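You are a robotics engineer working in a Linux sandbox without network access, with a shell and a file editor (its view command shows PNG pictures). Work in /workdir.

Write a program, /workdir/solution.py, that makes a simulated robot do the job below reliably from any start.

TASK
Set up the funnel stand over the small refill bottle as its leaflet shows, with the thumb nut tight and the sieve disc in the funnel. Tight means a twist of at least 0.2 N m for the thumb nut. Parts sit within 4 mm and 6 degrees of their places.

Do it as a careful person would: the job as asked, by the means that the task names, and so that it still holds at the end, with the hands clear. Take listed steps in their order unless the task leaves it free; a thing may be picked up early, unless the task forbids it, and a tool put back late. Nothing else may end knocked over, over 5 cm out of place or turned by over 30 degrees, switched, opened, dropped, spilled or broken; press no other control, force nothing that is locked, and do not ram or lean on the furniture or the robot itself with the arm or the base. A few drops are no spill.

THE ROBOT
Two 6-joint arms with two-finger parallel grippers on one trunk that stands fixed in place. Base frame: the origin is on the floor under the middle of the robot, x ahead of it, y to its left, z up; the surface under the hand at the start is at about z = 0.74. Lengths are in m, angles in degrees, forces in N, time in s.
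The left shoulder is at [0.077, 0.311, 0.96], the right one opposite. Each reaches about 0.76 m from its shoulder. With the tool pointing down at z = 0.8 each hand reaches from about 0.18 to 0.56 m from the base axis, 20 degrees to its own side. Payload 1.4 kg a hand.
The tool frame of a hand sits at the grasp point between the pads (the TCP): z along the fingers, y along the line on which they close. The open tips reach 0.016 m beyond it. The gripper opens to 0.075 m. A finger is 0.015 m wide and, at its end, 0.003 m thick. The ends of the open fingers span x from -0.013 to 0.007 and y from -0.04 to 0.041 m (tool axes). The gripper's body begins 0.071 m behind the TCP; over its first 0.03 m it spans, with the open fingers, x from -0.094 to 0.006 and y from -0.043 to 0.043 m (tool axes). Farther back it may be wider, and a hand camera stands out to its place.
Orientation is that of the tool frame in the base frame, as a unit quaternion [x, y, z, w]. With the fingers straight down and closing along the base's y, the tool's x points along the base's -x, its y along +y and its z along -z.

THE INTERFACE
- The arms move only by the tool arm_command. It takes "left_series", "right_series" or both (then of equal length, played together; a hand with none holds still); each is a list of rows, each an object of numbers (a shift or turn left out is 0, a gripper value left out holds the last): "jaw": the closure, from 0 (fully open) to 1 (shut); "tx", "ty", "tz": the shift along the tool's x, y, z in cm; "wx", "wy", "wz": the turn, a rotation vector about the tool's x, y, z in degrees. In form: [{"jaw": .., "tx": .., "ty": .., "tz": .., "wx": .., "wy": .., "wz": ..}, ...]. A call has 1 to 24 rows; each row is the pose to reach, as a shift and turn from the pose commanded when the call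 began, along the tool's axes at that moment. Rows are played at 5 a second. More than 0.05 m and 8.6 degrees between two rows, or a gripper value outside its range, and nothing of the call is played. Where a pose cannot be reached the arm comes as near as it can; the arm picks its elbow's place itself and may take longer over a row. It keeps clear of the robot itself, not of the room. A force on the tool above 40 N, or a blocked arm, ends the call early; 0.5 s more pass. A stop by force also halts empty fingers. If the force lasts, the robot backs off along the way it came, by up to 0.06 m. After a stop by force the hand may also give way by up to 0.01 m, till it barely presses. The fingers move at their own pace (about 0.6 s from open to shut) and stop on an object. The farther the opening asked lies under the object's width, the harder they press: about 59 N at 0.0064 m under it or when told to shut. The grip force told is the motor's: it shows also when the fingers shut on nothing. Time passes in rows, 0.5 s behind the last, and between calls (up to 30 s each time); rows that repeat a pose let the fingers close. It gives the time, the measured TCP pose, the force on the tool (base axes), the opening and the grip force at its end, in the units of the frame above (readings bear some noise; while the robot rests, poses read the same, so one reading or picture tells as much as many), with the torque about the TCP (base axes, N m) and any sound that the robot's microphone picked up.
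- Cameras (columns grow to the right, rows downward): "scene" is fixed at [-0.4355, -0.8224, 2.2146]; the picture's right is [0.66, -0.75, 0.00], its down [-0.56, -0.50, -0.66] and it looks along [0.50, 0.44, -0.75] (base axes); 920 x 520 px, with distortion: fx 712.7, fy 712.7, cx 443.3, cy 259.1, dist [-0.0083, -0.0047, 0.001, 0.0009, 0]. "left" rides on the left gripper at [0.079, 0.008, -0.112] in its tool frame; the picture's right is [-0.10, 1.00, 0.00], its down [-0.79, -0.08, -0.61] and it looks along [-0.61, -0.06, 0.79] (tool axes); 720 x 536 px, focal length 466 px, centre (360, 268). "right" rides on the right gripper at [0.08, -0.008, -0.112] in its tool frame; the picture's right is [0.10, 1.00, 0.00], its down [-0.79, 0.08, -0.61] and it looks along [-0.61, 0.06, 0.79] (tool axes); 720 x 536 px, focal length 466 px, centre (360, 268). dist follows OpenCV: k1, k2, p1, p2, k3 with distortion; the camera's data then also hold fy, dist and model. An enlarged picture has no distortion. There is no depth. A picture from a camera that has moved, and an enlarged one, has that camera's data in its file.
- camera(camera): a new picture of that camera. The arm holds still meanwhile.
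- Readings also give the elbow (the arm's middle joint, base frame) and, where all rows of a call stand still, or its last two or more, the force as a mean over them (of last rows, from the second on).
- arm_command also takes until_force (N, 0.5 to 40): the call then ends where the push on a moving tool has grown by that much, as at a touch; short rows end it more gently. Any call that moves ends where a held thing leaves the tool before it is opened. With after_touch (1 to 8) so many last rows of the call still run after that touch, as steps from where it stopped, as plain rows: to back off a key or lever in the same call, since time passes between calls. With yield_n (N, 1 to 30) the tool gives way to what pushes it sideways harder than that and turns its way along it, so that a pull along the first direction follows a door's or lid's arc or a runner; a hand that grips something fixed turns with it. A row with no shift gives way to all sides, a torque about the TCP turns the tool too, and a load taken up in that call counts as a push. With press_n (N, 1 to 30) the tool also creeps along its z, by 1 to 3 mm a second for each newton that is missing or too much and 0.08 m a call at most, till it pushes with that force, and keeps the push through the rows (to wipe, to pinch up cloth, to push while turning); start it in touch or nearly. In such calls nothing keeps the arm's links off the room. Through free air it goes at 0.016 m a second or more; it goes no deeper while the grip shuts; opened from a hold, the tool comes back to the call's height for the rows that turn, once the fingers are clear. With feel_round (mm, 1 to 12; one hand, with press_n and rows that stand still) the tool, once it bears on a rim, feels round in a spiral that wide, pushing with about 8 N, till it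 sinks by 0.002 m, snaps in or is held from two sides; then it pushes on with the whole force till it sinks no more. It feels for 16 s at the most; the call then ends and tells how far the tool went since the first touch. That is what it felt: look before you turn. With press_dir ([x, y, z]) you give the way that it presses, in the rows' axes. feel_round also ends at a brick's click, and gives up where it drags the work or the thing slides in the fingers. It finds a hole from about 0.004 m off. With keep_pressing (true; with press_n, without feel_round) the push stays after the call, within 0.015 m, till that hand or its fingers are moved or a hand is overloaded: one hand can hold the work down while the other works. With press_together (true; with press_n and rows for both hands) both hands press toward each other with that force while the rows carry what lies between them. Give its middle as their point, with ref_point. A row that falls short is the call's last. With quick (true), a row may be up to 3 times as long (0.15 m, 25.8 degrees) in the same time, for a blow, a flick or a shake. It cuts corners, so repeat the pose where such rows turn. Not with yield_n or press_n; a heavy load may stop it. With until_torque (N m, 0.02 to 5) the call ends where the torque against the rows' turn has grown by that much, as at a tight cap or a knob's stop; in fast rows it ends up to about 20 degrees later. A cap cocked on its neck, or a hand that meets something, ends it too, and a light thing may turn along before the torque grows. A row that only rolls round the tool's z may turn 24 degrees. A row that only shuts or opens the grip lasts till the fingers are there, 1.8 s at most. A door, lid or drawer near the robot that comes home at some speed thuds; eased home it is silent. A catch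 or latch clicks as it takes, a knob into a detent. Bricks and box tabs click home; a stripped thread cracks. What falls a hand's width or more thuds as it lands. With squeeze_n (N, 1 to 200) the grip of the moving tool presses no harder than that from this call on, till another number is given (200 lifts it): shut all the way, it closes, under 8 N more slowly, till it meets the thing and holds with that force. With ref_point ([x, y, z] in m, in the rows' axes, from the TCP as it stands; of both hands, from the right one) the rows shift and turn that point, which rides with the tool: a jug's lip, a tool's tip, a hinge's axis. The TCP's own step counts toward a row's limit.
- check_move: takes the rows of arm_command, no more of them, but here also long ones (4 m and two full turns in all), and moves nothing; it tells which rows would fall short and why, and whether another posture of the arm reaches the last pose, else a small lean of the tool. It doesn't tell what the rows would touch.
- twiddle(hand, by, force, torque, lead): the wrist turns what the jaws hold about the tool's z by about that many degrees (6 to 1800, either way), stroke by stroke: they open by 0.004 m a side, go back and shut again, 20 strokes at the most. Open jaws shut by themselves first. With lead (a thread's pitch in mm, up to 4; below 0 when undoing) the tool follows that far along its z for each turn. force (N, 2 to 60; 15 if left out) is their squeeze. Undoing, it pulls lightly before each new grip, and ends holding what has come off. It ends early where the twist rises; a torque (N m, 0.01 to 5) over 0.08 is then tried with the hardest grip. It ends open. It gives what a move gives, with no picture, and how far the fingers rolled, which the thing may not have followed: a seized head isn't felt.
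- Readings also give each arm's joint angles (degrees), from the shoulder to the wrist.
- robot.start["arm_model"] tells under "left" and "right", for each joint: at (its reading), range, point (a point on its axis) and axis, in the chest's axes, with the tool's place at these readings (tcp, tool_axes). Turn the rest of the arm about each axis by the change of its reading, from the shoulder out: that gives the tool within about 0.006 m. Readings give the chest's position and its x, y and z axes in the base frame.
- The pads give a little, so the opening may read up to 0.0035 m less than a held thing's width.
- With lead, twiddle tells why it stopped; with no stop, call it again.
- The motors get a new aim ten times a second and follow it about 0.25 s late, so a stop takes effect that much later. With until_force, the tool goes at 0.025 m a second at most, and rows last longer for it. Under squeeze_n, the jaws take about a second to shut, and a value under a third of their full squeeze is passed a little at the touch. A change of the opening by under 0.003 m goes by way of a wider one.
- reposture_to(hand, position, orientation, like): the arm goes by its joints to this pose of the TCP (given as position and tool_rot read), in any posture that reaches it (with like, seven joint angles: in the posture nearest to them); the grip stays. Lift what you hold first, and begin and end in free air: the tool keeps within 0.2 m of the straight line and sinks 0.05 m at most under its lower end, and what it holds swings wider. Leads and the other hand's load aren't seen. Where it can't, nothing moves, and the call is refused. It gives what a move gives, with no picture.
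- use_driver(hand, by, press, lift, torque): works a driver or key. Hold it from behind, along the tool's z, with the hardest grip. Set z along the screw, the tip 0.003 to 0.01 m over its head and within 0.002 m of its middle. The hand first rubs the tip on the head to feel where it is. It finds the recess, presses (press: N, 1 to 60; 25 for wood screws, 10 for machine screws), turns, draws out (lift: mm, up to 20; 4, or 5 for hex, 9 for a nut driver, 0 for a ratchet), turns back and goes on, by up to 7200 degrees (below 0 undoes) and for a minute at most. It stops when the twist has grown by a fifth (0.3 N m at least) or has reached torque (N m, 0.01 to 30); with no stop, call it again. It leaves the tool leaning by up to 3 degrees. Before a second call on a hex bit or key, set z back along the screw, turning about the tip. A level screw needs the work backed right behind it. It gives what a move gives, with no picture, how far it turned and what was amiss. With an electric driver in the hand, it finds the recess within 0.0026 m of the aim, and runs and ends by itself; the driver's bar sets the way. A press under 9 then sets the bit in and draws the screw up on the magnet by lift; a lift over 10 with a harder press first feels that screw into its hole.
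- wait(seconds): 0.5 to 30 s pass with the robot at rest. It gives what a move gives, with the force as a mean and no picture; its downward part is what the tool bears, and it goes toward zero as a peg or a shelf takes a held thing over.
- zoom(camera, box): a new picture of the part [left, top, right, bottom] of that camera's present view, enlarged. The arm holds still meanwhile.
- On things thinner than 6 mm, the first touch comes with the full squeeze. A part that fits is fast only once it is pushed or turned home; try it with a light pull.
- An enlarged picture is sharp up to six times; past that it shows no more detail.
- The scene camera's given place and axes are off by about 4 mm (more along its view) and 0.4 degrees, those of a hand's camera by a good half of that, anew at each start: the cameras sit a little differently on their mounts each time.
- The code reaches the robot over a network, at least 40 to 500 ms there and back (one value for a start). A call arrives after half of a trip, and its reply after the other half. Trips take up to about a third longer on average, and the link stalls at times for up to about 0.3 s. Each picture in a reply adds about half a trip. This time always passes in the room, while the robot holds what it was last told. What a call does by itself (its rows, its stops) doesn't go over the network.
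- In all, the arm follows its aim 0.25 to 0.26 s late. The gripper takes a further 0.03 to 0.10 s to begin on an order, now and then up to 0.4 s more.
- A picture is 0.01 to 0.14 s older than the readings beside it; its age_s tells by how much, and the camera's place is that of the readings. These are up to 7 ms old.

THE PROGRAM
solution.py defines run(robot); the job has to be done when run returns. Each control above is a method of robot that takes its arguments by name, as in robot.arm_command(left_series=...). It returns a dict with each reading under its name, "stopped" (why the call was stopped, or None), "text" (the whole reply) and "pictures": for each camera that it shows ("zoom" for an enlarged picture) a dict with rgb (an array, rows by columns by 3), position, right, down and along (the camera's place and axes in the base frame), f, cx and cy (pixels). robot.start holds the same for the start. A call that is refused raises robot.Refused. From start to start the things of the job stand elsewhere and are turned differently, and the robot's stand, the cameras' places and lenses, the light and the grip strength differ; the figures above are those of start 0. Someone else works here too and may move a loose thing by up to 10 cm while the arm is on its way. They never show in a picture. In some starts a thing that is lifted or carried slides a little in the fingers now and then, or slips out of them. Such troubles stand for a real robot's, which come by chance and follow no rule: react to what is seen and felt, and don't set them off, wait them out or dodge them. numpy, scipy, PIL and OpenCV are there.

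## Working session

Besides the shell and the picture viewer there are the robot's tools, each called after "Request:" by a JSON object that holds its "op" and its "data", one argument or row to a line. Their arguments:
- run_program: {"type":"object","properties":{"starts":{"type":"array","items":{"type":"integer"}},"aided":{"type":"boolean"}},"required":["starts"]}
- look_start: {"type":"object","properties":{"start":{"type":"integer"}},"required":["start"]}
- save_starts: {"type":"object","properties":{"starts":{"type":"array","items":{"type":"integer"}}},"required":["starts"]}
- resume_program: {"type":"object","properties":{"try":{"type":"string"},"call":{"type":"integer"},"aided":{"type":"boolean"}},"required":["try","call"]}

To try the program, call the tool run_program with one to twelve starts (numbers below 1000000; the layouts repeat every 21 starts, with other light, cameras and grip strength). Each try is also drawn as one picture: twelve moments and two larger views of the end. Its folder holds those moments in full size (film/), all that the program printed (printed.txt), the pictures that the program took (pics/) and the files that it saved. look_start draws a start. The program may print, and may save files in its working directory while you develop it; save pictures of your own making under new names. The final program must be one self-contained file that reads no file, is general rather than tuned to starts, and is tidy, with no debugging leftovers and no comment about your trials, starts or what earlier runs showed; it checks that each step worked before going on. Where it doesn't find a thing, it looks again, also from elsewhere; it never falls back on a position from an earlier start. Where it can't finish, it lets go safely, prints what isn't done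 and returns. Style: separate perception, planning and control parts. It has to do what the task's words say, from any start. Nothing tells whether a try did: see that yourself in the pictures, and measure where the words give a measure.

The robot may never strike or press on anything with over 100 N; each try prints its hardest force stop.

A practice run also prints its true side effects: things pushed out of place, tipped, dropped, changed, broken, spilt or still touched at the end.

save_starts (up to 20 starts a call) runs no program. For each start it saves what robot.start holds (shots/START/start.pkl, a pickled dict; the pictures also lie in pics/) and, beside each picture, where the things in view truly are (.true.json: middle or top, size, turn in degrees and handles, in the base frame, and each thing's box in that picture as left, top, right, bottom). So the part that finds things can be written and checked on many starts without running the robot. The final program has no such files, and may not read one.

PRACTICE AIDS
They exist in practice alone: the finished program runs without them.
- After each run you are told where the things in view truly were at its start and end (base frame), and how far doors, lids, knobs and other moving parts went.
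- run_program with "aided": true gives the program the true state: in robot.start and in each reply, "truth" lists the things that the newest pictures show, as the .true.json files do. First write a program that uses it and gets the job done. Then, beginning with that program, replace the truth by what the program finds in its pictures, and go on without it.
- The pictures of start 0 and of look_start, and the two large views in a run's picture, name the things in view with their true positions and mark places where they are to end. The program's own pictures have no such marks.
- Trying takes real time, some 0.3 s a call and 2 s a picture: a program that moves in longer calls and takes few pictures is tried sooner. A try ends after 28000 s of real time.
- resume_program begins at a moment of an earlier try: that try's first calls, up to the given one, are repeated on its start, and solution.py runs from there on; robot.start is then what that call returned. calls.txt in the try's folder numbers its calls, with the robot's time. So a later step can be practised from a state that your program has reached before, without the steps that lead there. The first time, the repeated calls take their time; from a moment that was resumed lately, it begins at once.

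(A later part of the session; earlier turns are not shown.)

```bash
cd /workdir; cat dev/src/10_geometry.py dev/src/20_parts.py
```

```text
"""Set up the funnel stand over the refill bottle, in the order of its leaflet.

Perception fits the known shapes of the kit to the cameras' pictures. Planning chooses hands, holds,
routes and places to look from. Control moves the soft arms and seats the parts with a light touch.
The job at the end ties these together; it looks before each grasp and after each release.
"""
import itertools
from contextlib import suppress
from dataclasses import dataclass, replace

import cv2
import numpy as np
from numpy.linalg import inv, norm
from scipy.spatial.transform import Rotation

MM = 1e-3
DEG = np.pi / 180
TABLE = 0.74
X, Y, Z = np.eye(3)


class Setback(Exception):
    """A step did not work out. It may be tried again."""


class Blocked(Setback):
    """An arm found no way, or was stopped on it."""


# ======================================================================================
# Geometry: poses are 4 x 4 matrices, small changes of pose are (shift, rotation vector)
# ======================================================================================

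def turn(vector):
    vector = np.asarray(vector, float)
    return Rotation.from_rotvec(vector.reshape(-1, 3)).as_matrix().reshape(vector.shape + (3,))


def turn_vector(rotation):
    return Rotation.from_matrix(rotation).as_rotvec()


def pose(place=(0, 0, 0), rotation=np.eye(3)):
    place = np.asarray(place, float)
    frame = np.zeros(np.broadcast_shapes(place.shape[:-1], rotation.shape[:-2]) + (4, 4))
    frame[..., :3, :3], frame[..., :3, 3], frame[..., 3, 3] = rotation, place, 1
    return frame


def spin(angle):
    return pose(rotation=turn(np.multiply.outer(angle, Z)))


def shifted(frame, shift):
    return pose(shift) @ frame


def nudged(frame, change):
    return pose(frame[:3, 3] + change[..., :3], turn(change[..., 3:]) @ frame[:3, :3])


def gap(frame, origin):
    """The change that takes origin to frame."""
    return np.r_[frame[:3, 3] - origin[:3, 3], turn_vector(frame[:3, :3] @ origin[:3, :3].T)]


def carry(frame, points):
    """Points given in a frame (or in each of many), expressed outside it."""
    points = np.asarray(points, float)
    moved = np.atleast_2d(points) @ np.swapaxes(frame[..., :3, :3], -1, -2) + frame[..., None, :3, 3]
    return moved[..., 0, :] if points.ndim == 1 else moved


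def unit(vectors):
    return vectors / (norm(vectors, axis=-1, keepdims=True) + 1e-15)


def dot(a, b):
    return (a * b).sum(-1)


def angle_between(a, b):
    return np.arccos(np.clip(dot(unit(a), unit(b)), -1, 1))


def both(rotation):
    """A rotation that acts on both halves of a change of pose."""
    return np.kron(np.eye(2), rotation)


def belief(shifts_mm, turns_deg, axes=np.eye(3)):
    """The information matrix of a pose that is known this well along and about the axes."""
    spread = np.r_[np.ones(3) * shifts_mm * MM, np.ones(3) * turns_deg * DEG]
    return both(axes) @ np.diag(spread ** -2) @ both(axes).T


def loosened(information, floor):
    """Information after an error that is known as well as floor has been added."""
    return information - information @ np.linalg.solve(information + floor, information)


def seen_at(information, lever):
    """Information about a pose, for a point of the same body from which lever leads to its origin."""
    transport = np.eye(6)
    transport[:3, 3:] = np.cross(np.eye(3), lever).T
    return transport.T @ information @ transport


def pivoted(frame, point, vector):
    return pose(point, turn(vector)) @ pose(-point) @ frame


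def tool_turn(yaw, lean):
    """Tool axes with level closing line, the fingers leaning from straight down toward yaw."""
    return turn(np.multiply.outer(yaw, Z)) @ turn(np.multiply.outer(-lean, Y)) @ np.diag([-1., 1, -1])


def along(start, end):
    """A pose at start whose z leads to end."""
    return pose(start, turn(unit(np.cross(Z, end - start) + 1e-9 * X) * angle_between(Z, end - start)))


def straight(start, end, step=0.02, step_angle=5 * DEG):
    """Evenly spaced poses after start, up to end."""
    change = gap(end, start)
    count = int(max(1, np.ceil(norm(change[:3]) / step), np.ceil(norm(change[3:]) / step_angle)))
    return nudged(start, np.outer(np.arange(1, count + 1) / count, change))


# ======================================================================================
# Shapes: surfaces whose edges can be looked for in pictures (sizes in mm)
# ======================================================================================

def turned(profile, x=0, sides=40):
    """A round surface. Rows: radius, height, rounding, how plainly that edge shows."""
    angles = np.arange(sides) * 2 * np.pi / sides
    circle = np.c_[np.cos(angles), np.sin(angles)] / np.cos(np.pi / sides)
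    rings = [np.c_[circle * r + (x, 0), np.full(sides, z)] for r, z, *_ in profile]
    return np.array(rings) * MM, [row[2:] for row in profile], (0, 0)


def squared(profile, x=0, rounding=0, y=0):
    """A four-sided surface. Rows: half length, half width, height, rounding, plainness."""
    corners = np.array([[1, 1], [-1, 1], [-1, -1], [1, -1]])
    rings = [np.c_[corners * (a, b) + (x, y), np.full(4, z)] for a, b, z, *_ in profile]
    return np.array(rings) * MM, [row[3:] for row in profile], (rounding, 1)


def block(half_x, half_y, bottom, top, x=0, rounding=0, foot=1, y=0):
    return squared([(0, 0, bottom, 0, 0), (half_x, half_y, bottom, rounding, foot),
                    (half_x, half_y, top, rounding, 1), (0, 0, top, 0, 0)], x, rounding, y)


def spread_along(starts, ends, step):
    """Points spread over line segments, as the segment's number and the share of its length."""
    counts = np.maximum(1, np.round(norm(ends - starts, axis=1) / step)).astype(int)
    rank = np.arange(counts.sum()) - np.repeat(np.cumsum(counts) - counts, counts)
    return np.repeat(np.arange(len(counts)), counts), (rank + 0.5) / np.repeat(counts, counts)


class Shape:
    """A solid. An edge with a plainness below zero counts only against the background."""

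    def __init__(self, *surfaces):
        faces, edges = [], []
        for rings, ring_marks, side_marks in surfaces:
            following = np.roll(rings, -1, 1)
            quads = np.stack([rings[:-1], following[:-1], following[1:], rings[1:]], 2)
            normals = unit(np.cross(quads[:, :, 2] - quads[:, :, 0], quads[:, :, 3] - quads[:, :, 1]))
            faces.append(quads.reshape(-1, 4, 3))
            ones = np.ones((rings.shape[1], 1))
            for i in range(len(rings) - 1):
                if i:
                    edges.append(np.hstack([rings[i], following[i], normals[i - 1], normals[i], ones * ring_marks[i]]))
                if rings[i, 0, 2] != rings[i + 1, 0, 2]:
                    edges.append(np.hstack([rings[i], rings[i + 1], normals[i], np.roll(normals[i], 1, 0),
                                            ones * side_marks]))
        self.faces, self.edges = np.concatenate(faces), np.vstack(edges)
        corners = self.faces.reshape(-1, 3)
        self.middle = (corners.min(0) + corners.max(0)) / 2
        self.radius = norm(corners - self.middle, axis=1).max()

    def facing(self, eye):
        """The faces that are turned toward eye, as seen from there, and their normals."""
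        faces = self.faces - eye
        normals = np.cross(faces[:, 2] - faces[:, 0], faces[:, 3] - faces[:, 1])
        front = dot(normals, faces[:, 0]) < 0
        return faces[front], normals[front]

    def contour(self, eye, step):
        """Points on the edges that show from eye, with their directions and weights."""
        sight = eye - (self.edges[:, :3] + self.edges[:, 3:6]) / 2
        first, second = dot(self.edges[:, 6:9], sight), dot(self.edges[:, 9:12], sight)
        outer = first * second < 0
        shown = outer | ((self.edges[:, 13] > 0) & (first > 0) & (second > 0))
        edges, outer = self.edges[shown], outer[shown]
        which, share = spread_along(edges[:, :3], edges[:, 3:6], step)
        start, end, side_a, side_b, marks = np.split(edges[which], [3, 6, 9, 12], 1)
        outer, rounding, plainness = outer[which], marks[:, :1] * MM, marks[:, 1]
        sharp, directions = start + (end - start) * share[:, None], unit(end - start)
        normals, grazing = unit(side_a + side_b), unit(np.cross(directions, eye - sharp))
        normals[outer] = (grazing * np.sign(dot(grazing, normals))[:, None])[outer]
        points = sharp + rounding * (normals - (side_a + side_b) / (1 + dot(side_a, side_b))[:, None])
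        weights = np.where(outer, np.where(plainness < 0, -plainness, np.maximum(plainness, 0.7)), 0.7 * plainness)
        seen = ~self.hides(eye, sharp)
        return points[seen], directions[seen], weights[seen]

    def hides(self, eye, points):
        rays = points - eye
        hidden = norm(np.cross(unit(rays), self.middle - eye), axis=1) < self.radius
        if hidden.any():
            rays, (faces, normals) = rays[hidden], self.facing(eye)
            behind = (rays - 0.3 * MM * unit(rays)) @ normals.T < dot(normals, faces[:, 0])
            for i in range(4):
                behind &= rays @ np.cross(faces[:, i], faces[:, (i + 1) % 4]).T <= 0
            hidden[hidden] = behind.any(1)
        return hidden


class Lines:
    """Edges that show from any side, such as print."""

    def __init__(self, *lines):
        self.starts = np.vstack([line[:-1] for line in lines]) * MM
        self.ends = np.vstack([line[1:] for line in lines]) * MM
        self.middle = self.starts.mean(0)

    def contour(self, eye, step):
        which, share = spread_along(self.starts, self.ends, step)
        span = (self.ends - self.starts)[which]
        return self.starts[which] + span * share[:, None], unit(span), np.ones(len(which))


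class Obstacle:
    """A rough solid of rounded prisms: x, bottom, top, half length, half width, corner radius."""

    def __init__(self, bulk, frame=pose(), padding=0.0):
        self.bulk, self.back, self.padding = np.array(bulk, float) * MM, inv(frame), padding

    def distance(self, points):
        x, y, z = np.moveaxis(points @ self.back[:3, :3].T + self.back[:3, 3], -1, 0)
        nearest = np.inf
        for middle, bottom, top, half_x, half_y, corner in self.bulk:
            flat = beyond(abs(x - middle) - half_x + corner, abs(y) - half_y + corner) - corner
            nearest = np.minimum(nearest, beyond(flat, np.maximum(bottom - z, z - top)))
        return nearest - self.padding


def beyond(a, b):
    """Signed distance from a corner, given those from its two sides."""
    return np.sqrt(np.maximum(a, 0) ** 2 + np.maximum(b, 0) ** 2) + np.minimum(np.maximum(a, b), 0)


# ======================================================================================
# The kit (sizes in mm, each part's frame at the middle of its foot)
# ======================================================================================

@dataclass(frozen=True)
class Grip:
    """A place where the pads can take a part."""
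    point: tuple            # between the pads, in the part's frame
    width: float
    opening: float
    depth: float = 11       # how far that point lies beyond the TCP
    yaws: tuple = (0,)      # directions across the closing line, degrees
    cost: float = 0

    def fits(self, opening):
        """Whether shut fingers that read this opening, in metres, hold it."""
        return -5 < opening / MM - self.width < 2


@dataclass(eq=False)
class Part:
    name: str
    shape: Shape
    bulk: list              # rounded prisms: x, bottom, top, half length, half width, corner radius
    colour: tuple           # ranges of red to green, blue to green and brightness: logarithms, the table is 0
    shade: tuple = None     # likewise, for sides that mirror their surroundings
    patch: Shape = None     # what has that colour, if not all of it
    order: int = 1          # it looks alike after a turn by 360 / order degrees; 0 if it is round
    rests: tuple = ((0, 0),)    # ways to lie on the table: tilt about y in degrees, height of its frame
    layovers: tuple = ((0, 0),)     # ways to put it down there
    grips: tuple = ()
    squeeze: float = 200
    reversible: bool = False    # it looks much the same end over end

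    @property
    def girth(self):
        return max(half_x for _, _, _, half_x, _, _ in self.bulk) * MM

    def twins(self, count=24):
        count = self.order or count
        return spin(np.arange(count) * 2 * np.pi / count)

    def nearest(self, frame, like):
        """The pose that looks like frame and is turned most as like is."""
        between = frame[:3, :3].T @ like[:3, :3]
        angle = np.arctan2(between[1, 0] - between[0, 1], between[0, 0] + between[1, 1])
        if self.order:
            angle = np.round(angle * self.order / 2 / np.pi) * 2 * np.pi / self.order
        return frame @ spin(angle)

    def near(self, frame, like, distance_mm, angle_deg):
        change = gap(self.nearest(frame, like), like)
        return norm(change[:3]) < distance_mm * MM and norm(change[3:]) < angle_deg * DEG

    def lying(self, rest, step):
        """Its distinct poses in one way of resting, in turns of step, with its coloured middle over the origin."""
        tilt, height = rest
        frame = pose([0, 0, TABLE + height * MM], turn(tilt * DEG * Y))
        frame[:2, 3] -= carry(frame, (self.patch or self.shape).middle)[:2]
        period = 2 * np.pi if tilt % 180 else 2 * np.pi / self.order if self.order else step
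        return spin(np.arange(0, period - step / 2, step)) @ frame


def drum(radius, bottom, top, x=0):
    return x, bottom, top, radius, radius, radius


def brick(half_x, half_y, bottom, top, x=0):
    return x, bottom, top, half_x, half_y, 0


BLUE = (-0.6, -0.09), (0.18, 0.7), (-2.5, -0.3)
PALE = (-0.12, -0.005), (0.045, 0.22), (-0.9, 0.5)

BASE = Part(
    "base",
    Shape(block(95, 55, 1.5, 18, rounding=3, foot=-0.3),
          turned([(33.2, 17, 0, 0), (33.2, 18, 0, 0.3), (33.2, 22, 0, 1), (29.8, 22, 0, 1), (29.8, 18, 0, 0.3),
                  (29.8, 17, 0, 0)], 35),
          squared([(13.2, 13.2, 17, 0, 0), (13.2, 13.2, 18, 0, 0.3), (13.2, 13.2, 68, 0.3, 1), (8.3, 8.3, 68, 0, 1),
                   (8.3, 8.3, 18, 0, 0), (0, 0, 18, 0, 0)], -60, 0.3)),
    [brick(95, 55, 0, 18), drum(33.2, 18, 22, 35), brick(13.2, 13.2, 18, 68, -60)], BLUE)

PLAN_VIEW = block(34.5, 60, -1, 0.2, 50, y=-102)
LEAFLET = Part(
    "leaflet", Shape(block(150.5, 210.5, -2, 0, 154.5, foot=0), PLAN_VIEW),
    [brick(153, 212, -60, 0, 153)], BLUE, patch=Shape(PLAN_VIEW), rests=((-61.3, 0),))

HOLDER = Part(
    "holder",
    Shape(block(85, 40, 0, 14, rounding=2, foot=-0.3),
          squared([(17, 17, 13, 0, 0), (17, 17, 14, 0, 0.5), (17, 17, 40, 0.5, 1), (9.3, 9.3, 40, 0, 0.5),
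                   (9.3, 9.3, 14, 0, 0), (0, 0, 14, 0, 0)], 50, 0.5),
          turned([(30, 13, 0, 0), (30, 14, 0, 1), (30, 80, 0.5, 1), (25, 80, 0.5, 1), (25, 15, 0, 0),
                  (0, 15, 0, 0)], -40)),
    [brick(85, 40, 0, 14), brick(17, 17, 14, 40, 50), drum(32, 14, 84, -40)],     # the shut fingers must miss the tube
    ((0.09, 0.32), (-0.36, -0.06), (-2.5, -0.3)),
    patch=Shape(block(47, 40, 7, 14, 38), block(38, 5, 7, 14, -47, y=35), block(38, 5, 7, 14, -47, y=-35)))

CUP = Part(
    "drip cup",
    Shape(turned([(0, 0, 0, 0), (29, 0, 1, -0.4), (29, 18, 0.4, 1), (25.8, 18, 0.4, 1), (25.8, 3, 0, 0.5),
                  (0, 3, 0, 0)])),
    [drum(29, 0, 18)], PALE,
    order=0, rests=((0, 0), (180, 18), (90, 29)), layovers=((0, 0), (90, 29)),
    grips=(Grip((0, 0, 14.5), 58, 75), Grip((0, 0, 5), 58, 75, cost=1)), squeeze=40, reversible=True)

BOTTLE = Part(
    "bottle",
    Shape(turned([(0, 0, 0, 0), (25, 0, 3, -0.4), (25, 28.8, 0, 1.5), (25, 35.3, 0, 1.5), (25, 63.4, 0, 1.5),
                  (25, 69.9, 0, 1.5), (25, 85.2, 0, 0), (12.4, 106, 0, 0), (12.4, 125, 0.3, 0.6), (11.2, 125, 0, 0),
                  (11.2, 100, 0, 0), (0, 100, 0, 0)])),
    [drum(25, 0, 90), drum(20, 90, 102), drum(12.5, 102, 125)], ((-0.7, -0.1), (-0.5, 0.04), (-2, -0.3)),
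    patch=Shape(*(turned([(25, z, 0, 0), (25, z + 6.5, 0, 0)]) for z in (28.8, 63.4))),
    order=0, rests=((0, 0), (90, 25)), layovers=((0, 0), (90, 25)),
    grips=(Grip((0, 0, 72), 50, 75, 4), Grip((0, 0, 116), 25, 55, 8, cost=0.6)), squeeze=40)

POST = Part(
    "post",
    Shape(block(8, 8, 0, 162, rounding=0.4), block(4.9, 4.9, 161, 173.5, rounding=1),
          turned([(3, 172, 0, 0), (3, 190, 1.5, 0), (0, 190, 0, 0)], sides=16)),
    [brick(8, 8, 0, 162), brick(5, 5, 162, 190)], PALE, ((-0.1, 0.09), (-0.07, 0.16), (-1, -0.04)),
    order=4, rests=((90, 8),), layovers=((90, 8),), reversible=True,
    grips=(Grip((0, 0, 120), 16, 46, 4), Grip((0, 0, 145), 16, 46, 4, cost=0.3), Grip((0, 0, 120), 16, 46, 13, cost=1),
           Grip((0, 0, 85), 16, 36, 11, cost=1.2), Grip((0, 0, 45), 16, 36, 11, cost=2)))

RING_ARM = Part(
    "ring arm",
    Shape(squared([(5.5, 5.5, 1, 0, 0), (5.5, 5.5, 0, 0, 0.5), (13, 13, 0, 0.5, -0.5), (13, 13, 12, 0.5, 1),
                   (5.5, 5.5, 12, 0, 1), (5.5, 5.5, 1, 0, 0)], rounding=0.5),
          block(27, 7.8, 0, 12, 37, 0.5, -0.5),
          turned([(25.4, 1, 0, 0), (25.4, 0, 0, -0.7), (34, 0, 0.5, -0.5), (34, 12, 0.5, 1), (25.4, 12, 0.5, 1),
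                  (25.4, 1, 0, 0)], 95)),
    [brick(13, 13, 0, 12), brick(27, 7.8, 0, 12, 37), drum(34, 0, 12, 95)], ((-0.12, 0.08), (-0.05, 0.24), (-3, -0.6)),
    grips=(Grip((44, 0, 10), 15.6, 40, yaws=(0, 180)), Grip((33, 0, 11), 15.6, 40, yaws=(0, 180), cost=0.4),
           Grip((95, 0, 11), 68, 75, yaws=(0, 25, 50, 130, 155, 180, 205, 230, 310, 335), cost=1)))

NUT = Part(
    "thumb nut",
    Shape(turned([(3.25, 1, 0, 0), (3.25, 0, 0, 1), (8, 0, 0, 1), (8, 4, 0, 1), (13.3, 4, 0, 0.7), (13.3, 14, 0, 1),
                  (3.25, 14, 0, 1), (3.25, 1, 0, 0)], sides=24)),
    [drum(13.3, 0, 14)], ((-0.06, 0.33), (-1.6, -0.38), (-2.5, 0.3)),
    order=0, rests=((0, 0), (180, 14), (90, 13.3)), layovers=((0, 0), (90, 13.3)),
    grips=(Grip((0, 0, 12), 26.6, 48), Grip((0, 0, 6), 26.6, 48, 13, cost=1)), reversible=True)

FUNNEL = Part(
    "funnel",
    Shape(turned([(0, 0, 0, 0), (4.9, 0, 0.5, -0.5), (6.4, 30, 0, 0), (24, 62.5, 0, 0), (29, 62.5, 0.5, -1),
                  (29, 79, 0.4, 1), (26.3, 79, 0.4, 1), (26.3, 64.5, 0, 0.3), (21.4, 64.5, 0, 0.6), (21.4, 62.5, 0, 0),
                  (3, 32, 0, 0), (0, 32, 0, 0)])),
    [drum(6.4, 0, 33), drum(13, 33, 44), drum(21, 44, 58), drum(29, 58, 79)], ((0.34, 1.5), (-2, -0.08), (-2.5, 0)),
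    order=0, rests=((0, 0), (180, 79), (69, 4.6)), layovers=((69, 4.6), (90, 29), (103, 46)),
    grips=(Grip((0, 0, 73), 58, 75), Grip((0, 0, 77), 58, 75, cost=0.15), Grip((0, 0, 67), 58, 75, cost=1)),
    squeeze=40)

SIEVE = Part(
    "sieve disc",
    Shape(turned([(0, 0, 0, 0), (25, 0, 0.8, -0.4), (25, 3.8, 0.8, 1), (22.1, 3.8, 0, 1), (6, 3.8, 0, 0.3),
                  (6, 30, 2, 0), (0, 30, 0, 0)])),
    [drum(25, 0, 4), drum(6, 4, 30)], PALE,
    order=0, rests=((0, 0), (126, 22.5)), layovers=((0, 0), (60, 22.5), (126, 22.5)),
    grips=(Grip((0, 0, 24), 12, 36), Grip((0, 0, 2), 50, 75, 7, cost=1)), squeeze=40)


@dataclass(frozen=True)
class Seat:
    """A part's place in or on another one."""
    receiver: Part
    x: float                # in the frame of the base or the holder
    z: float
    entry: float            # how far over its place the part comes into the receiver
    narrows: float          # from what height on it may touch
    limits: tuple = (5, 4)  # a part that is seen farther off than this (mm, degrees) is not home
    stroke: float = 0       # how many degrees it is turned there, either way
    spare: float = 20       # the gap that is kept over the receiver; a long part may slide down in the fingers


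# The leaflet's steps, in their order.
STAND_SEATS = {
    CUP: Seat(BASE, 35, 18, 4, 4, (3, 2.5)),
    BOTTLE: Seat(CUP, 35, 21, 15, 15, spare=30),
    POST: Seat(BASE, -60, 18, 50, 50, spare=42),
    RING_ARM: Seat(POST, -60, 180, 28, 28, (7.5, 10)),
    NUT: Seat(POST, -60, 192, 16, 16, (7, 5), 40),
    FUNNEL: Seat(RING_ARM, 34.2, 129.5, 62.5, 16.5),    # these two make up for the post's lean, within their play
    SIEVE: Seat(FUNNEL, 33.6, 194, 14.5, 14.5, (7, 6)),
}
HOLDER_SEATS = {POST: Seat(HOLDER, 50, 14, 26, 26), FUNNEL: Seat(HOLDER, -40, 17.5, 62.5, 12)}
THINGS = (BASE, LEAFLET, HOLDER, POST, BOTTLE, FUNNEL, RING_ARM, NUT, CUP, SIEVE)


@dataclass(eq=False)
class Berth:
    """A pose in which a part may be left: on a seat, or else on the table."""
    frame: np.ndarray
    seat: Seat = Seat(None, 0, 0, 0, 0)

    @property
    def hover(self):
        """The height from which the part is lowered, and to which it is lifted out."""
        return max(self.seat.entry + self.seat.spare, 30) * MM


# ======================================================================================
# The robot's build
# ======================================================================================

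SIDES = {"left": 1, "right": -1}
OPEN = 0.075
UPPER_ARM, FOREARM, WRIST_LINK, ELBOW_KINK = 0.264, 0.2522, 0.074, 13.76 * DEG
WRIST = np.array([-0.044, 0, -0.1663])
LOWEST_JOINTS = np.array([-145, -88, 20, -88, -88, -118]) * DEG
HIGHEST_JOINTS = np.array([145, 118, 175, 88, 88, 118]) * DEG
STEADY_ELBOW = 48 * DEG     # a straighter arm holds its height badly
STIFFNESS = np.array([80, 80, 80, 10, 10, 10])      # N m per radian
FRICTION = np.array([0.12, 0.36, 0.28, 0.26, 0.16, 0.15]) * DEG     # how far a moving joint trails its aim
PLATFORM = 130, 440, 790, 860, 30   # under the shoulders: half length, half width, bottom, top, x
PLATFORM_SHAPE = Shape(block(*PLATFORM))


def other(side):
    return "right" if side == "left" else "left"


def shoulder(side):
    return np.array([0.06, 0.3 * SIDES[side], 0.96])


def joints_for(side, tool):
    """Joint angles for one or many tool poses; out of reach, the arm is stretched toward them."""
    wrist = carry(tool, WRIST) - shoulder(side)
    swing = np.arctan2(wrist[..., 1], wrist[..., 0])
    out, across, _ = np.moveaxis(turn(np.multiply.outer(swing, Z)), -1, 0)
    tool_x, tool_z = tool[..., :3, 0], tool[..., :3, 2]
    aside = np.clip(dot(tool_z, across), -1, 1)
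    link = unit(tool_z - aside[..., None] * across)
    inward = np.cross(across, link)
    roll = np.arctan2(dot(np.cross(inward, tool_x), tool_z), dot(inward, tool_x))
    end = wrist - WRIST_LINK * link
    reach, rise = dot(end, out) - 0.02, end[..., 2]
    cosine = (reach ** 2 + rise ** 2 - UPPER_ARM ** 2 - FOREARM ** 2) / (2 * UPPER_ARM * FOREARM)
    bend = np.arccos(np.clip(cosine, -1, 1))
    lift = np.arctan2(reach, rise) - np.arctan2(FOREARM * np.sin(bend), UPPER_ARM + FOREARM * np.cos(bend))
    pitch = np.arctan2(dot(link, out), link[..., 2]) % (2 * np.pi) - lift - bend - ELBOW_KINK
    return np.stack([swing, lift, bend + ELBOW_KINK, pitch, np.arcsin(aside), roll], -1)


def chain(side, joints):
    """A point on each joint's axis, the axes and the tool's pose, for one or many postures."""
    _, lift, elbow, pitch, aside, roll = np.moveaxis(joints[..., None], -2, 0)
    out, across, up = np.moveaxis(turn(np.multiply.outer(joints[..., 0], Z)), -1, 0)
    upper, fore, link = (np.sin(angle) * out + np.cos(angle) * up
                         for angle in (lift, lift + elbow - ELBOW_KINK, lift + elbow + pitch))
    steps = [0 * out, 0.02 * out, UPPER_ARM * upper, FOREARM * fore, WRIST_LINK * link, 0 * out]
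    points = shoulder(side) + np.cumsum(np.stack(steps, -2), -2)
    hinge = np.cross(link, across)
    tool_z = np.cos(aside) * link + np.sin(aside) * across
    tool_x = -np.cos(roll) * hinge - np.sin(roll) * np.cross(tool_z, hinge)
    rotation = np.stack([tool_x, np.cross(tool_z, tool_x), tool_z], -1)
    axes = np.stack([up, across, across, across, hinge, tool_z], -2)
    return points, axes, pose(points[..., 5, :] - rotation @ WRIST, rotation)


def weight_torques(points, axes, tool):
    """About what the arm's own weight puts on each joint."""
    centres = (points[..., 1:5, :] + points[..., 2:, :]) / 2
    centres = np.concatenate([centres, carry(tool, [[-0.04, 0, -0.09]])], -2)
    borne = np.triu(np.ones((6, 5)), -1) * [1, 1, 0.4, 0.35, 0.6] * 9.81
    return dot(axes, np.cross(Z, borne @ centres - borne.sum(1)[:, None] * points))


def joint_margin(joints):
    return np.minimum(joints - LOWEST_JOINTS, HIGHEST_JOINTS - joints).min(-1)


def finger_edges(width):
    edge = np.array([[8.7, 18, -44.2], [8.5, 6.2, -15.6], [6.5, 2.6, 14], [6.5, 0, 14], [-5.1, 0, 14],
                     [-21.8, 0, -7.2], [-38.3, 0, -34.2]]) + Y * width / MM / 2
    return Lines(edge, edge * [1, -1, 1])


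def limb_shape(start, end):
    """A link of the arm, and its pose."""
    top = norm(end - start) / MM + 35
    profile = [(0, -35, 0, 0), (42, -35, 0, 0), (42, top, 0, 0), (0, top, 0, 0)]
    return Shape(turned(profile, sides=6)), along(start, end)


def hand_shape(width):
    """The hand, a little too large, for telling what it hides."""
    surfaces = [block(52, 75, -105, -61, -44), block(34, 34, -205, -105, -44)]
    for sign in (1, -1):
        rings = np.array([[[8, -1, z], [8, thick, z], [back, thick, z], [back, -1, z]] if thick else [[0, 0, z]] * 4
                          for thick, z, back in ((0, -66, 0), (25, -66, -62), (25, -55, -54), (8, -15, -29),
                                                 (3, 15, -7), (0, 15, 0))]) * MM + Y * width / 2
        surfaces.append((rings[:, ::sign] * [1, sign, 1], [(0, 0)] * 6, (0, 0)))
    return Shape(*surfaces)
```

```bash
cd /workdir; cat dev/src/70_handling.py dev/src/80_job.py
```

```text
# ======================================================================================
# Control: looking around, taking parts and putting them down
# ======================================================================================

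MOST_SKEW = 1.3 * DEG       # of the ring arm, which has play on the post; the ring moves 1.7 mm with each degree
POST_PLAY = 2.2 * DEG       # how far the post turns in its socket, to spring back when it is let go


class Handling:
    def __init__(self, robot):
        self.rig = Rig(robot.start)
        self.arms = {side: Arm(robot, self.rig, side) for side in SIDES}
        self.place = Workplace(robot, self.rig, self.arms)
        self.unexplored, self.rng = UNEXPLORED, np.random.default_rng(0)

    def space(self, arm, width=None, load=True, but=()):
        partner = self.arms[other(arm.side)]
        obstacles = obstacles_in(self.place, *but) + arm_obstacles(self.rig, partner.side, partner.tool)
        obstacles += self.unexplored
        return Space(self.rig, arm.side, obstacles, arm.width if width is None else width, arm.load if load else None)

    def take_route(self, arm, tool, width=None):
        space = self.space(arm, max(arm.width, width or 0))
        for wanted in (0.03, 0.015, 0.006):
            route = space.route(arm.tool, tool, wanted)
            if route is not None:
                return arm.travel(route, width)
        raise Blocked(f"there is no free way for the {arm.side} arm")

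    def go(self, arm, tool, width=None):
        """Take an arm through free air; the partner makes room if need be."""
        partner = self.arms[other(arm.side)]
        try:
            self.take_route(arm, tool, width)
        except Blocked:
            if partner.load or self.at_rest(partner):
                raise
            self.take_route(partner, self.resting(partner))
            self.take_route(arm, tool, width)

    def resting(self, arm):
        return self.rig.links(arm.side, RESTING_JOINTS[arm.side])[2]

    def at_rest(self, arm):
        return norm(gap(self.resting(arm), arm.tool)[:3]) < 0.03

    def rest(self, *arms):
        for arm in arms or self.arms.values():
            if not self.at_rest(arm):
                self.go(arm, self.resting(arm))

    def looks(self, plan):
        """Views from pairs of hand and tool pose, as far as these can be reached."""
        for side, tool in plan:
            self.rest(self.arms[other(side)])
            if self.space(self.arms[side]).route(self.arms[side].tool, tool, 0.015) is not None:
                with suppress(Setback):
                    self.go(self.arms[side], tool, 0)
                yield self.place.view(side)

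    def looks_at(self, point, count):
        """Views of a point from above, up to count with each free hand, the nearer one first."""
        arms = sorted((arm for arm in self.arms.values() if not arm.load), key=lambda arm: -point[1] * SIDES[arm.side])
        return self.looks((arm.side, tool) for arm in arms for tool in circling_looks(self.space(arm), point, count))

    def survey(self):
        """Look over the table, correct the readings by the base, and find the things in what was seen."""
        self.rig.forget_base()
        self.rest()
        views = [self.place.view("scene")]
        plan = searching_looks([self.space(arm) for arm in self.arms.values()], None, 12, self.rng)
        views += self.looks(sorted(plan[:8], key=lambda look: look[0]))
        if not self.place.sight_base(*views) and not any(map(self.place.sight_base, self.looks(plan[8:]))):
            raise Setback("the stand's base was not found")
        for side in reversed(SIDES):
            self.rest(self.arms[other(side)])
            plan = circling_looks(self.space(self.arms[side]), self.rig.base[:3, 3] + 0.02 * Z, 7)
            good = 0
            for view in self.looks((side, tool) for tool in plan):
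                views.append(view)
                good += self.place.sight_base(view)
                if good == 4:
                    break
            if good < 2:
                raise Setback(f"the {side} camera did not show the base well")
        views = [self.place.corrected(view) for view in views]
        for part in self.place.missing:
            self.place.find(part, views)
        self.rest()
        self.unexplored = []

    def search(self, focus):
        """Look for the missing things from above, from one place after the other."""
        self.rest()
        self.unexplored = UNEXPLORED
        try:
            views = [self.place.view("scene")]
            spaces = [self.space(arm) for arm in self.arms.values() if not arm.load]
            for view in self.looks(searching_looks(spaces, focus, 10, self.rng)):
                views.append(view)
                for part in self.place.missing:
                    if self.place.find(part, views, fallen=bool(part.grips)):
                        views += self.inspect(part)
                if not self.place.missing:
                    return self.place.audit(views)
        finally:
            self.unexplored = []
        raise Setback("not found: " + ", ".join(part.name for part in self.place.missing))

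    def inspect(self, part):
        """Make sure of a thing by a look from nearby, with a free hand. Returns the views that it went by."""
        for view in self.looks_at(carry(self.place.loose[part], part.shape.middle), 2):
            if Outline(part.shape, self.place.loose[part], view, self.place.screens(part)).share > 0.5:
                self.place.examine(part, view)
                return [view]
        return []

    def watch(self, arm, point):
        """Bring a hand's camera to where it sees what the other hand does at a point."""
        space, partner = self.space(arm), self.arms[other(arm.side)]
        for tool in watching_looks(space, arm.tool, point, partner.tool, obstacles_in(self.place))[:5]:
            route = space.route(arm.tool, tool)
            if route is not None:
                return arm.travel(route)

    def side_views(self, arm, point):
        """Enlarged views of a point from the partner hand and the scene camera, as far as they show it."""
        return list(filter(None, (self.place.zoom(camera, point, 0.15) for camera in (other(arm.side), "scene"))))

    def approach(self, arm, part, transfer):
        """Bring the open hand near a part, looking until two views agree on its pose. Returns that pose."""
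        place, frame = self.place, transfer.start
        self.rest(self.arms[other(arm.side)])
        self.go(arm, frame @ transfer.hold @ BACK_OFF, transfer.grip.opening * MM)
        for looks in range(5):
            view = place.view(arm.side)
            place.examine(part, view)
            if not looks:
                place.review(view, frame[:3, 3], part)
            if part not in place.loose or not part.near(place.loose[part], transfer.start, 20, 12):
                break
            before, frame = frame, part.nearest(place.loose[part], transfer.start)
            if looks and part.near(frame, before, 3, 3):
                return frame
            tools = frame @ transfer.hold @ pose(np.outer([0, 0.02, 0.04], -Z))
            if np.isinf(self.space(arm, but=[part]).strain(tools)).any():
                raise Setback(f"there is no room to grip the {part.name}")
            arm.line(tools[-1], 0.01)
        raise Setback(f"the {part.name} is not where it was")

    def grasp(self, part, transfer):
        """Go to a part, see where it is now and grip it. Returns the arm."""
        arm, grip = self.arms[transfer.side], transfer.grip
        frame = self.approach(arm, part, transfer)
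        tool = frame @ transfer.hold
        try:
            for back in (0.02, 0):
                arm.line(tool @ pose(-back * Z), 0.01)
            arm.settle(tool)
            arm.grip(0, part.squeeze)
            if not grip.fits(arm.width):
                raise Setback(f"the fingers did not close well on the {part.name}")
        except Setback:
            self.let_go(arm, grip)
            raise
        arm.take(part, grip, replace(self.place.whereabouts(part), frame=frame))
        del self.place.loose[part]
        return arm

    def lift(self, arm):
        """Raise the part in a hand until it is seen to be well clear of where it was."""
        load, start = arm.load, arm.tool
        for _ in range(3):
            missing = load.origin.hover - height_over(arm, load.origin.frame) * MM
            if missing < 0.008:
                break
            arm.line(shifted(arm.tool, missing * Z))
            view = self.place.check_load(arm)
            if load.origin.seat.receiver is HOLDER and self.place.carries_holder(arm, start, view):
                arm.follow(straight(arm.tool, start, 0.006))
                self.place.loose[load.part] = load.origin.frame
                self.let_go(arm, load.grip)
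                raise Setback(f"the holder came up with the {load.part.name}")

    def move(self, part, transfer):
        """Take a part and leave it in the transfer's berth. A nut that is on its stud is only turned."""
        arm, stud = self.grasp(part, transfer), self.place.berth(STAND_SEATS[NUT])
        if part is NUT and NUT.near(arm.held, stud.frame, THREAD_START + 4, 10):
            self.leave(arm, replace(stud, frame=NUT.nearest(stud.frame, arm.held)))
        else:
            self.lift(arm)
            self.put(arm, [transfer.berth])

    def let_go(self, arm, grip):
        """Take the strain off the hand, open it and draw it back."""
        arm.load = None
        arm.follow([arm.tool])
        arm.grip(grip.opening * MM)
        arm.line(plan_retreat(self.space(arm), arm.tool))

    def set_down(self, arm):
        """For a part that has no berth to go to: lower it until it touches, and let go."""
        height = carry(arm.held, part_balls(arm.load.part)[:, :3])[:, 2].min() - TABLE
        grip = arm.load.grip
        arm.follow(straight(arm.tool, shifted(arm.tool, -height * Z), 0.01), until_force=10)
        self.let_go(arm, grip)

    def hover(self, arm, berths):
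        """Bring the held part over the easiest of the berths and measure where it is in relation to that."""
        place, part = self.place, arm.load.part
        for _ in range(4):
            space = Space(self.rig, arm.side, obstacles_in(place), arm.load.grip.opening * MM)
            berth = plan_putting(space, arm.tool, arm.load, place.current(berths))
            if berth is None:
                raise Setback(f"the {part.name} cannot be put there as it is held")
            berths, receiver, above = [berth], berth.seat.receiver, shifted(berth.frame, berth.hover * Z)
            if not receiver:
                self.rest(self.arms[other(arm.side)])
            self.go(arm, above @ inv(arm.load.frame))
            arm.settle(above @ inv(arm.load.frame), 3 * MM, 2)
            point = shifted(above, -berth.seat.spare / 3 * MM * Z)[:3, 3]
            if receiver:
                self.watch(self.arms[other(arm.side)], point)
            witnesses = self.side_views(arm, point)
            view = place.check_load(arm, witnesses)
            if receiver:
                frame, doubt = place.gauge(part, arm.held, receiver, [view, *witnesses])
                if np.isinf(doubt):
                    place.find_receiver(receiver, [view, place.view(other(arm.side)), place.view("scene")])
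                    continue
                arm.load.frame = inv(arm.tool) @ frame
            if part.near(arm.held, above, 12, 6):
                return berth
        raise Setback(f"the {part.name} could not be lined up with its place")

    def insert(self, arm, berth):
        """Lower the held part into a berth. Returns whether it went home."""
        part, entry = arm.load.part, berth.seat.entry
        if part is POST and entry:
            mouth = shifted(berth.frame, entry * MM * Z)
            enter_by_corner(arm, mouth, easiest_corner(self.space(arm, load=False), mouth, arm.load))
        else:
            narrows = berth.seat.narrows
            heights = np.r_[np.arange(entry + 5, narrows + 20, -15), narrows + np.array([14, 10, 7, 4, 2])]
            descend(arm, berth.frame, heights)
        if berth.seat.stroke:
            return sink(arm, berth.frame, 8, 3)
        return sink(arm, berth.frame, 0, np.clip(entry / 2, 2.2, 4) if entry else 8)

    def put(self, arm, berths):
        """Leave the held part in one of the berths."""
        for _ in range(3):
            berth = self.hover(arm, berths)
            if self.insert(arm, berth):
                return self.leave(arm, berth)
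            arm.follow([arm.tool])
            arm.line(shifted(berth.frame, berth.hover * Z) @ inv(arm.load.frame), 0.01)
        raise Setback(f"the {arm.load.part.name} would not go into its place")

    def leave(self, arm, berth):
        """Let go of a part that is in its berth, the nut after screwing it down, and see that it is there."""
        part, grip, tight = arm.load.part, arm.load.grip, True
        try:
            if berth.seat.stroke:
                self.rest(self.arms[other(arm.side)])
                ends = stroke_ends(self.space(arm, 0.04, False), berth.frame, arm.load)
                tight = Screwing(arm, self.place, berth.frame, *ends).drive()
        finally:
            self.place.loose[part] = berth.frame
            self.let_go(arm, grip)
        view = self.place.view(arm.side)
        if berth.seat is STAND_SEATS[part]:
            self.confirm(arm, part, berth, view, tight)
        else:
            self.place.examine(part, view)

    def confirm(self, arm, part, berth, view, tight):
        """Count a part as mounted if the cameras show it in its place on the stand."""
        point = berth.frame[:3, 3] + 0.01 * Z
        if berth.seat.stroke:
            self.watch(self.arms[other(arm.side)], point)
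        views = [view, *self.side_views(arm, point)]
        frame, doubt = self.place.gauge(part, berth.frame, berth.seat.receiver, views, belief(3, 3))
        del self.place.loose[part]
        if np.isinf(doubt):
            raise Setback(f"the {part.name} does not show in its place")
        if not tight or not part.near(frame, berth.frame, *berth.seat.limits):
            self.place.loose[part] = frame
            raise Setback(f"the {part.name} does not sit right")
        self.place.mounted.append(part)

    def ring_pose(self):
        """The mounted ring arm's pose in relation to the base, by a look from above."""
        home = self.place.things[RING_ARM]
        for view in self.looks_at(carry(home, [0.06, 0, -0.06]), 3):
            frame, doubt = self.place.gauge(RING_ARM, home, BASE, [view], belief(3, [2, 2, 5]))
            if np.isfinite(doubt) and Outline(RING_ARM.shape, frame, view, self.place.screens(RING_ARM)).share > 0.6:
                return frame
        raise Setback("the ring arm does not show well from above")

    def align_ring(self):
        """Returns whether the ring is over the bottle. If not, its arm is turned back, and the nut is due again."""
        place, home, frame = self.place, self.place.things[RING_ARM], self.ring_pose()
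        skew = gap(frame, home)[5]
        if abs(skew) < MOST_SKEW:
            return True
        transfer = plan_transfer(self.rig, RING_ARM, Berth(frame), [Berth(home)], [], obstacles_in(place, RING_ARM), 0)
        if transfer is None:
            raise Setback("there is no way to turn the ring arm straight")
        place.unmount(RING_ARM, frame)
        try:
            arm = self.grasp(RING_ARM, transfer)
            place.unmount(NUT)
            try:
                twist(arm, home[:3, 3], -skew - np.sign(skew) * POST_PLAY)
            finally:
                place.loose[RING_ARM] = home
                self.let_go(arm, transfer.grip)
        finally:
            place.loose.pop(RING_ARM, None)
            place.mounted.append(RING_ARM)
        return False

    def check_stand(self):
        """Look the stand over from two sides. Returns the parts that show neither in their places nor elsewhere."""
        views = list(self.looks_at(carry(self.rig.base, [0, 0, 0.12]), 1))
        self.rest()
        return self.place.audit([*views, self.place.view("scene")])


# ======================================================================================
# The job
# ======================================================================================

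MOST_MOVES, MOST_SETBACKS, MOST_ALIGNMENTS = 70, 14, 3


class Job:
    def __init__(self, robot):
        self.handling = Handling(robot)
        self.place, self.arms = self.handling.place, self.handling.arms.values()
        self.last_place, self.sought = None, set()
        self.setbacks, self.alignments, self.straight, self.checked = 0, 0, False, False

    @property
    def undone(self):
        return [part for part in STAND_SEATS if part not in self.place.mounted]

    def park_loads(self):
        for arm in self.arms:
            if arm.load:
                self.handling.put(arm, [*sum(parking(self.place, arm.load.part), []), arm.load.origin])

    def release_loads(self):
        for arm in self.arms:
            if arm.load:
                self.handling.set_down(arm)

    def mount(self, part):
        """Move a part onto the stand, or a step of the way; or else move aside what hinders that."""
        part, transfer = plan_step(self.place, part, 0.4 * np.clip(self.setbacks - 1, 0, 8))
        self.last_place = self.place.loose[part][:3, 3]
        if transfer is None:
            del self.place.loose[part]
            raise Setback(f"there is no way to take the {part.name}")
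        self.handling.move(part, transfer)

    def move(self):
        """Do the next thing that brings the job on."""
        missing = set(self.place.missing)
        self.sought &= missing
        if self.handling.unexplored:
            self.handling.survey()
        elif not self.undone:
            for part in self.handling.check_stand():
                print(f"The {part.name} does not show in its place.")
            self.checked = not self.undone
        elif missing - self.sought or self.undone[0] in missing:
            self.sought = missing
            self.handling.search(self.last_place)
        elif any(arm.load for arm in self.arms):
            self.park_loads()
        elif self.undone[0] is FUNNEL and not self.straight and self.alignments < MOST_ALIGNMENTS:
            self.alignments += 1
            self.straight = self.handling.align_ring()
        else:
            self.mount(self.undone[0])

    def attempt(self, step):
        try:
            step()
        except Exception as trouble:
            print(f"Setback: {trouble}.")
            self.setbacks += 1

    def do(self):
        for _ in range(MOST_MOVES):
            left = len(self.undone)
            if self.checked or self.setbacks == MOST_SETBACKS:
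                break
            self.attempt(self.move)
            if len(self.undone) < left:
                self.setbacks = 0
        for step in (self.park_loads, self.park_loads, self.release_loads, self.handling.rest):
            self.attempt(step)


def run(robot):
    job = Job(robot)
    job.do()
    if job.undone:
        print("Not in place: " + ", ".join(part.name for part in job.undone) + ".")
    else:
        print("The funnel stand is set up.")
```

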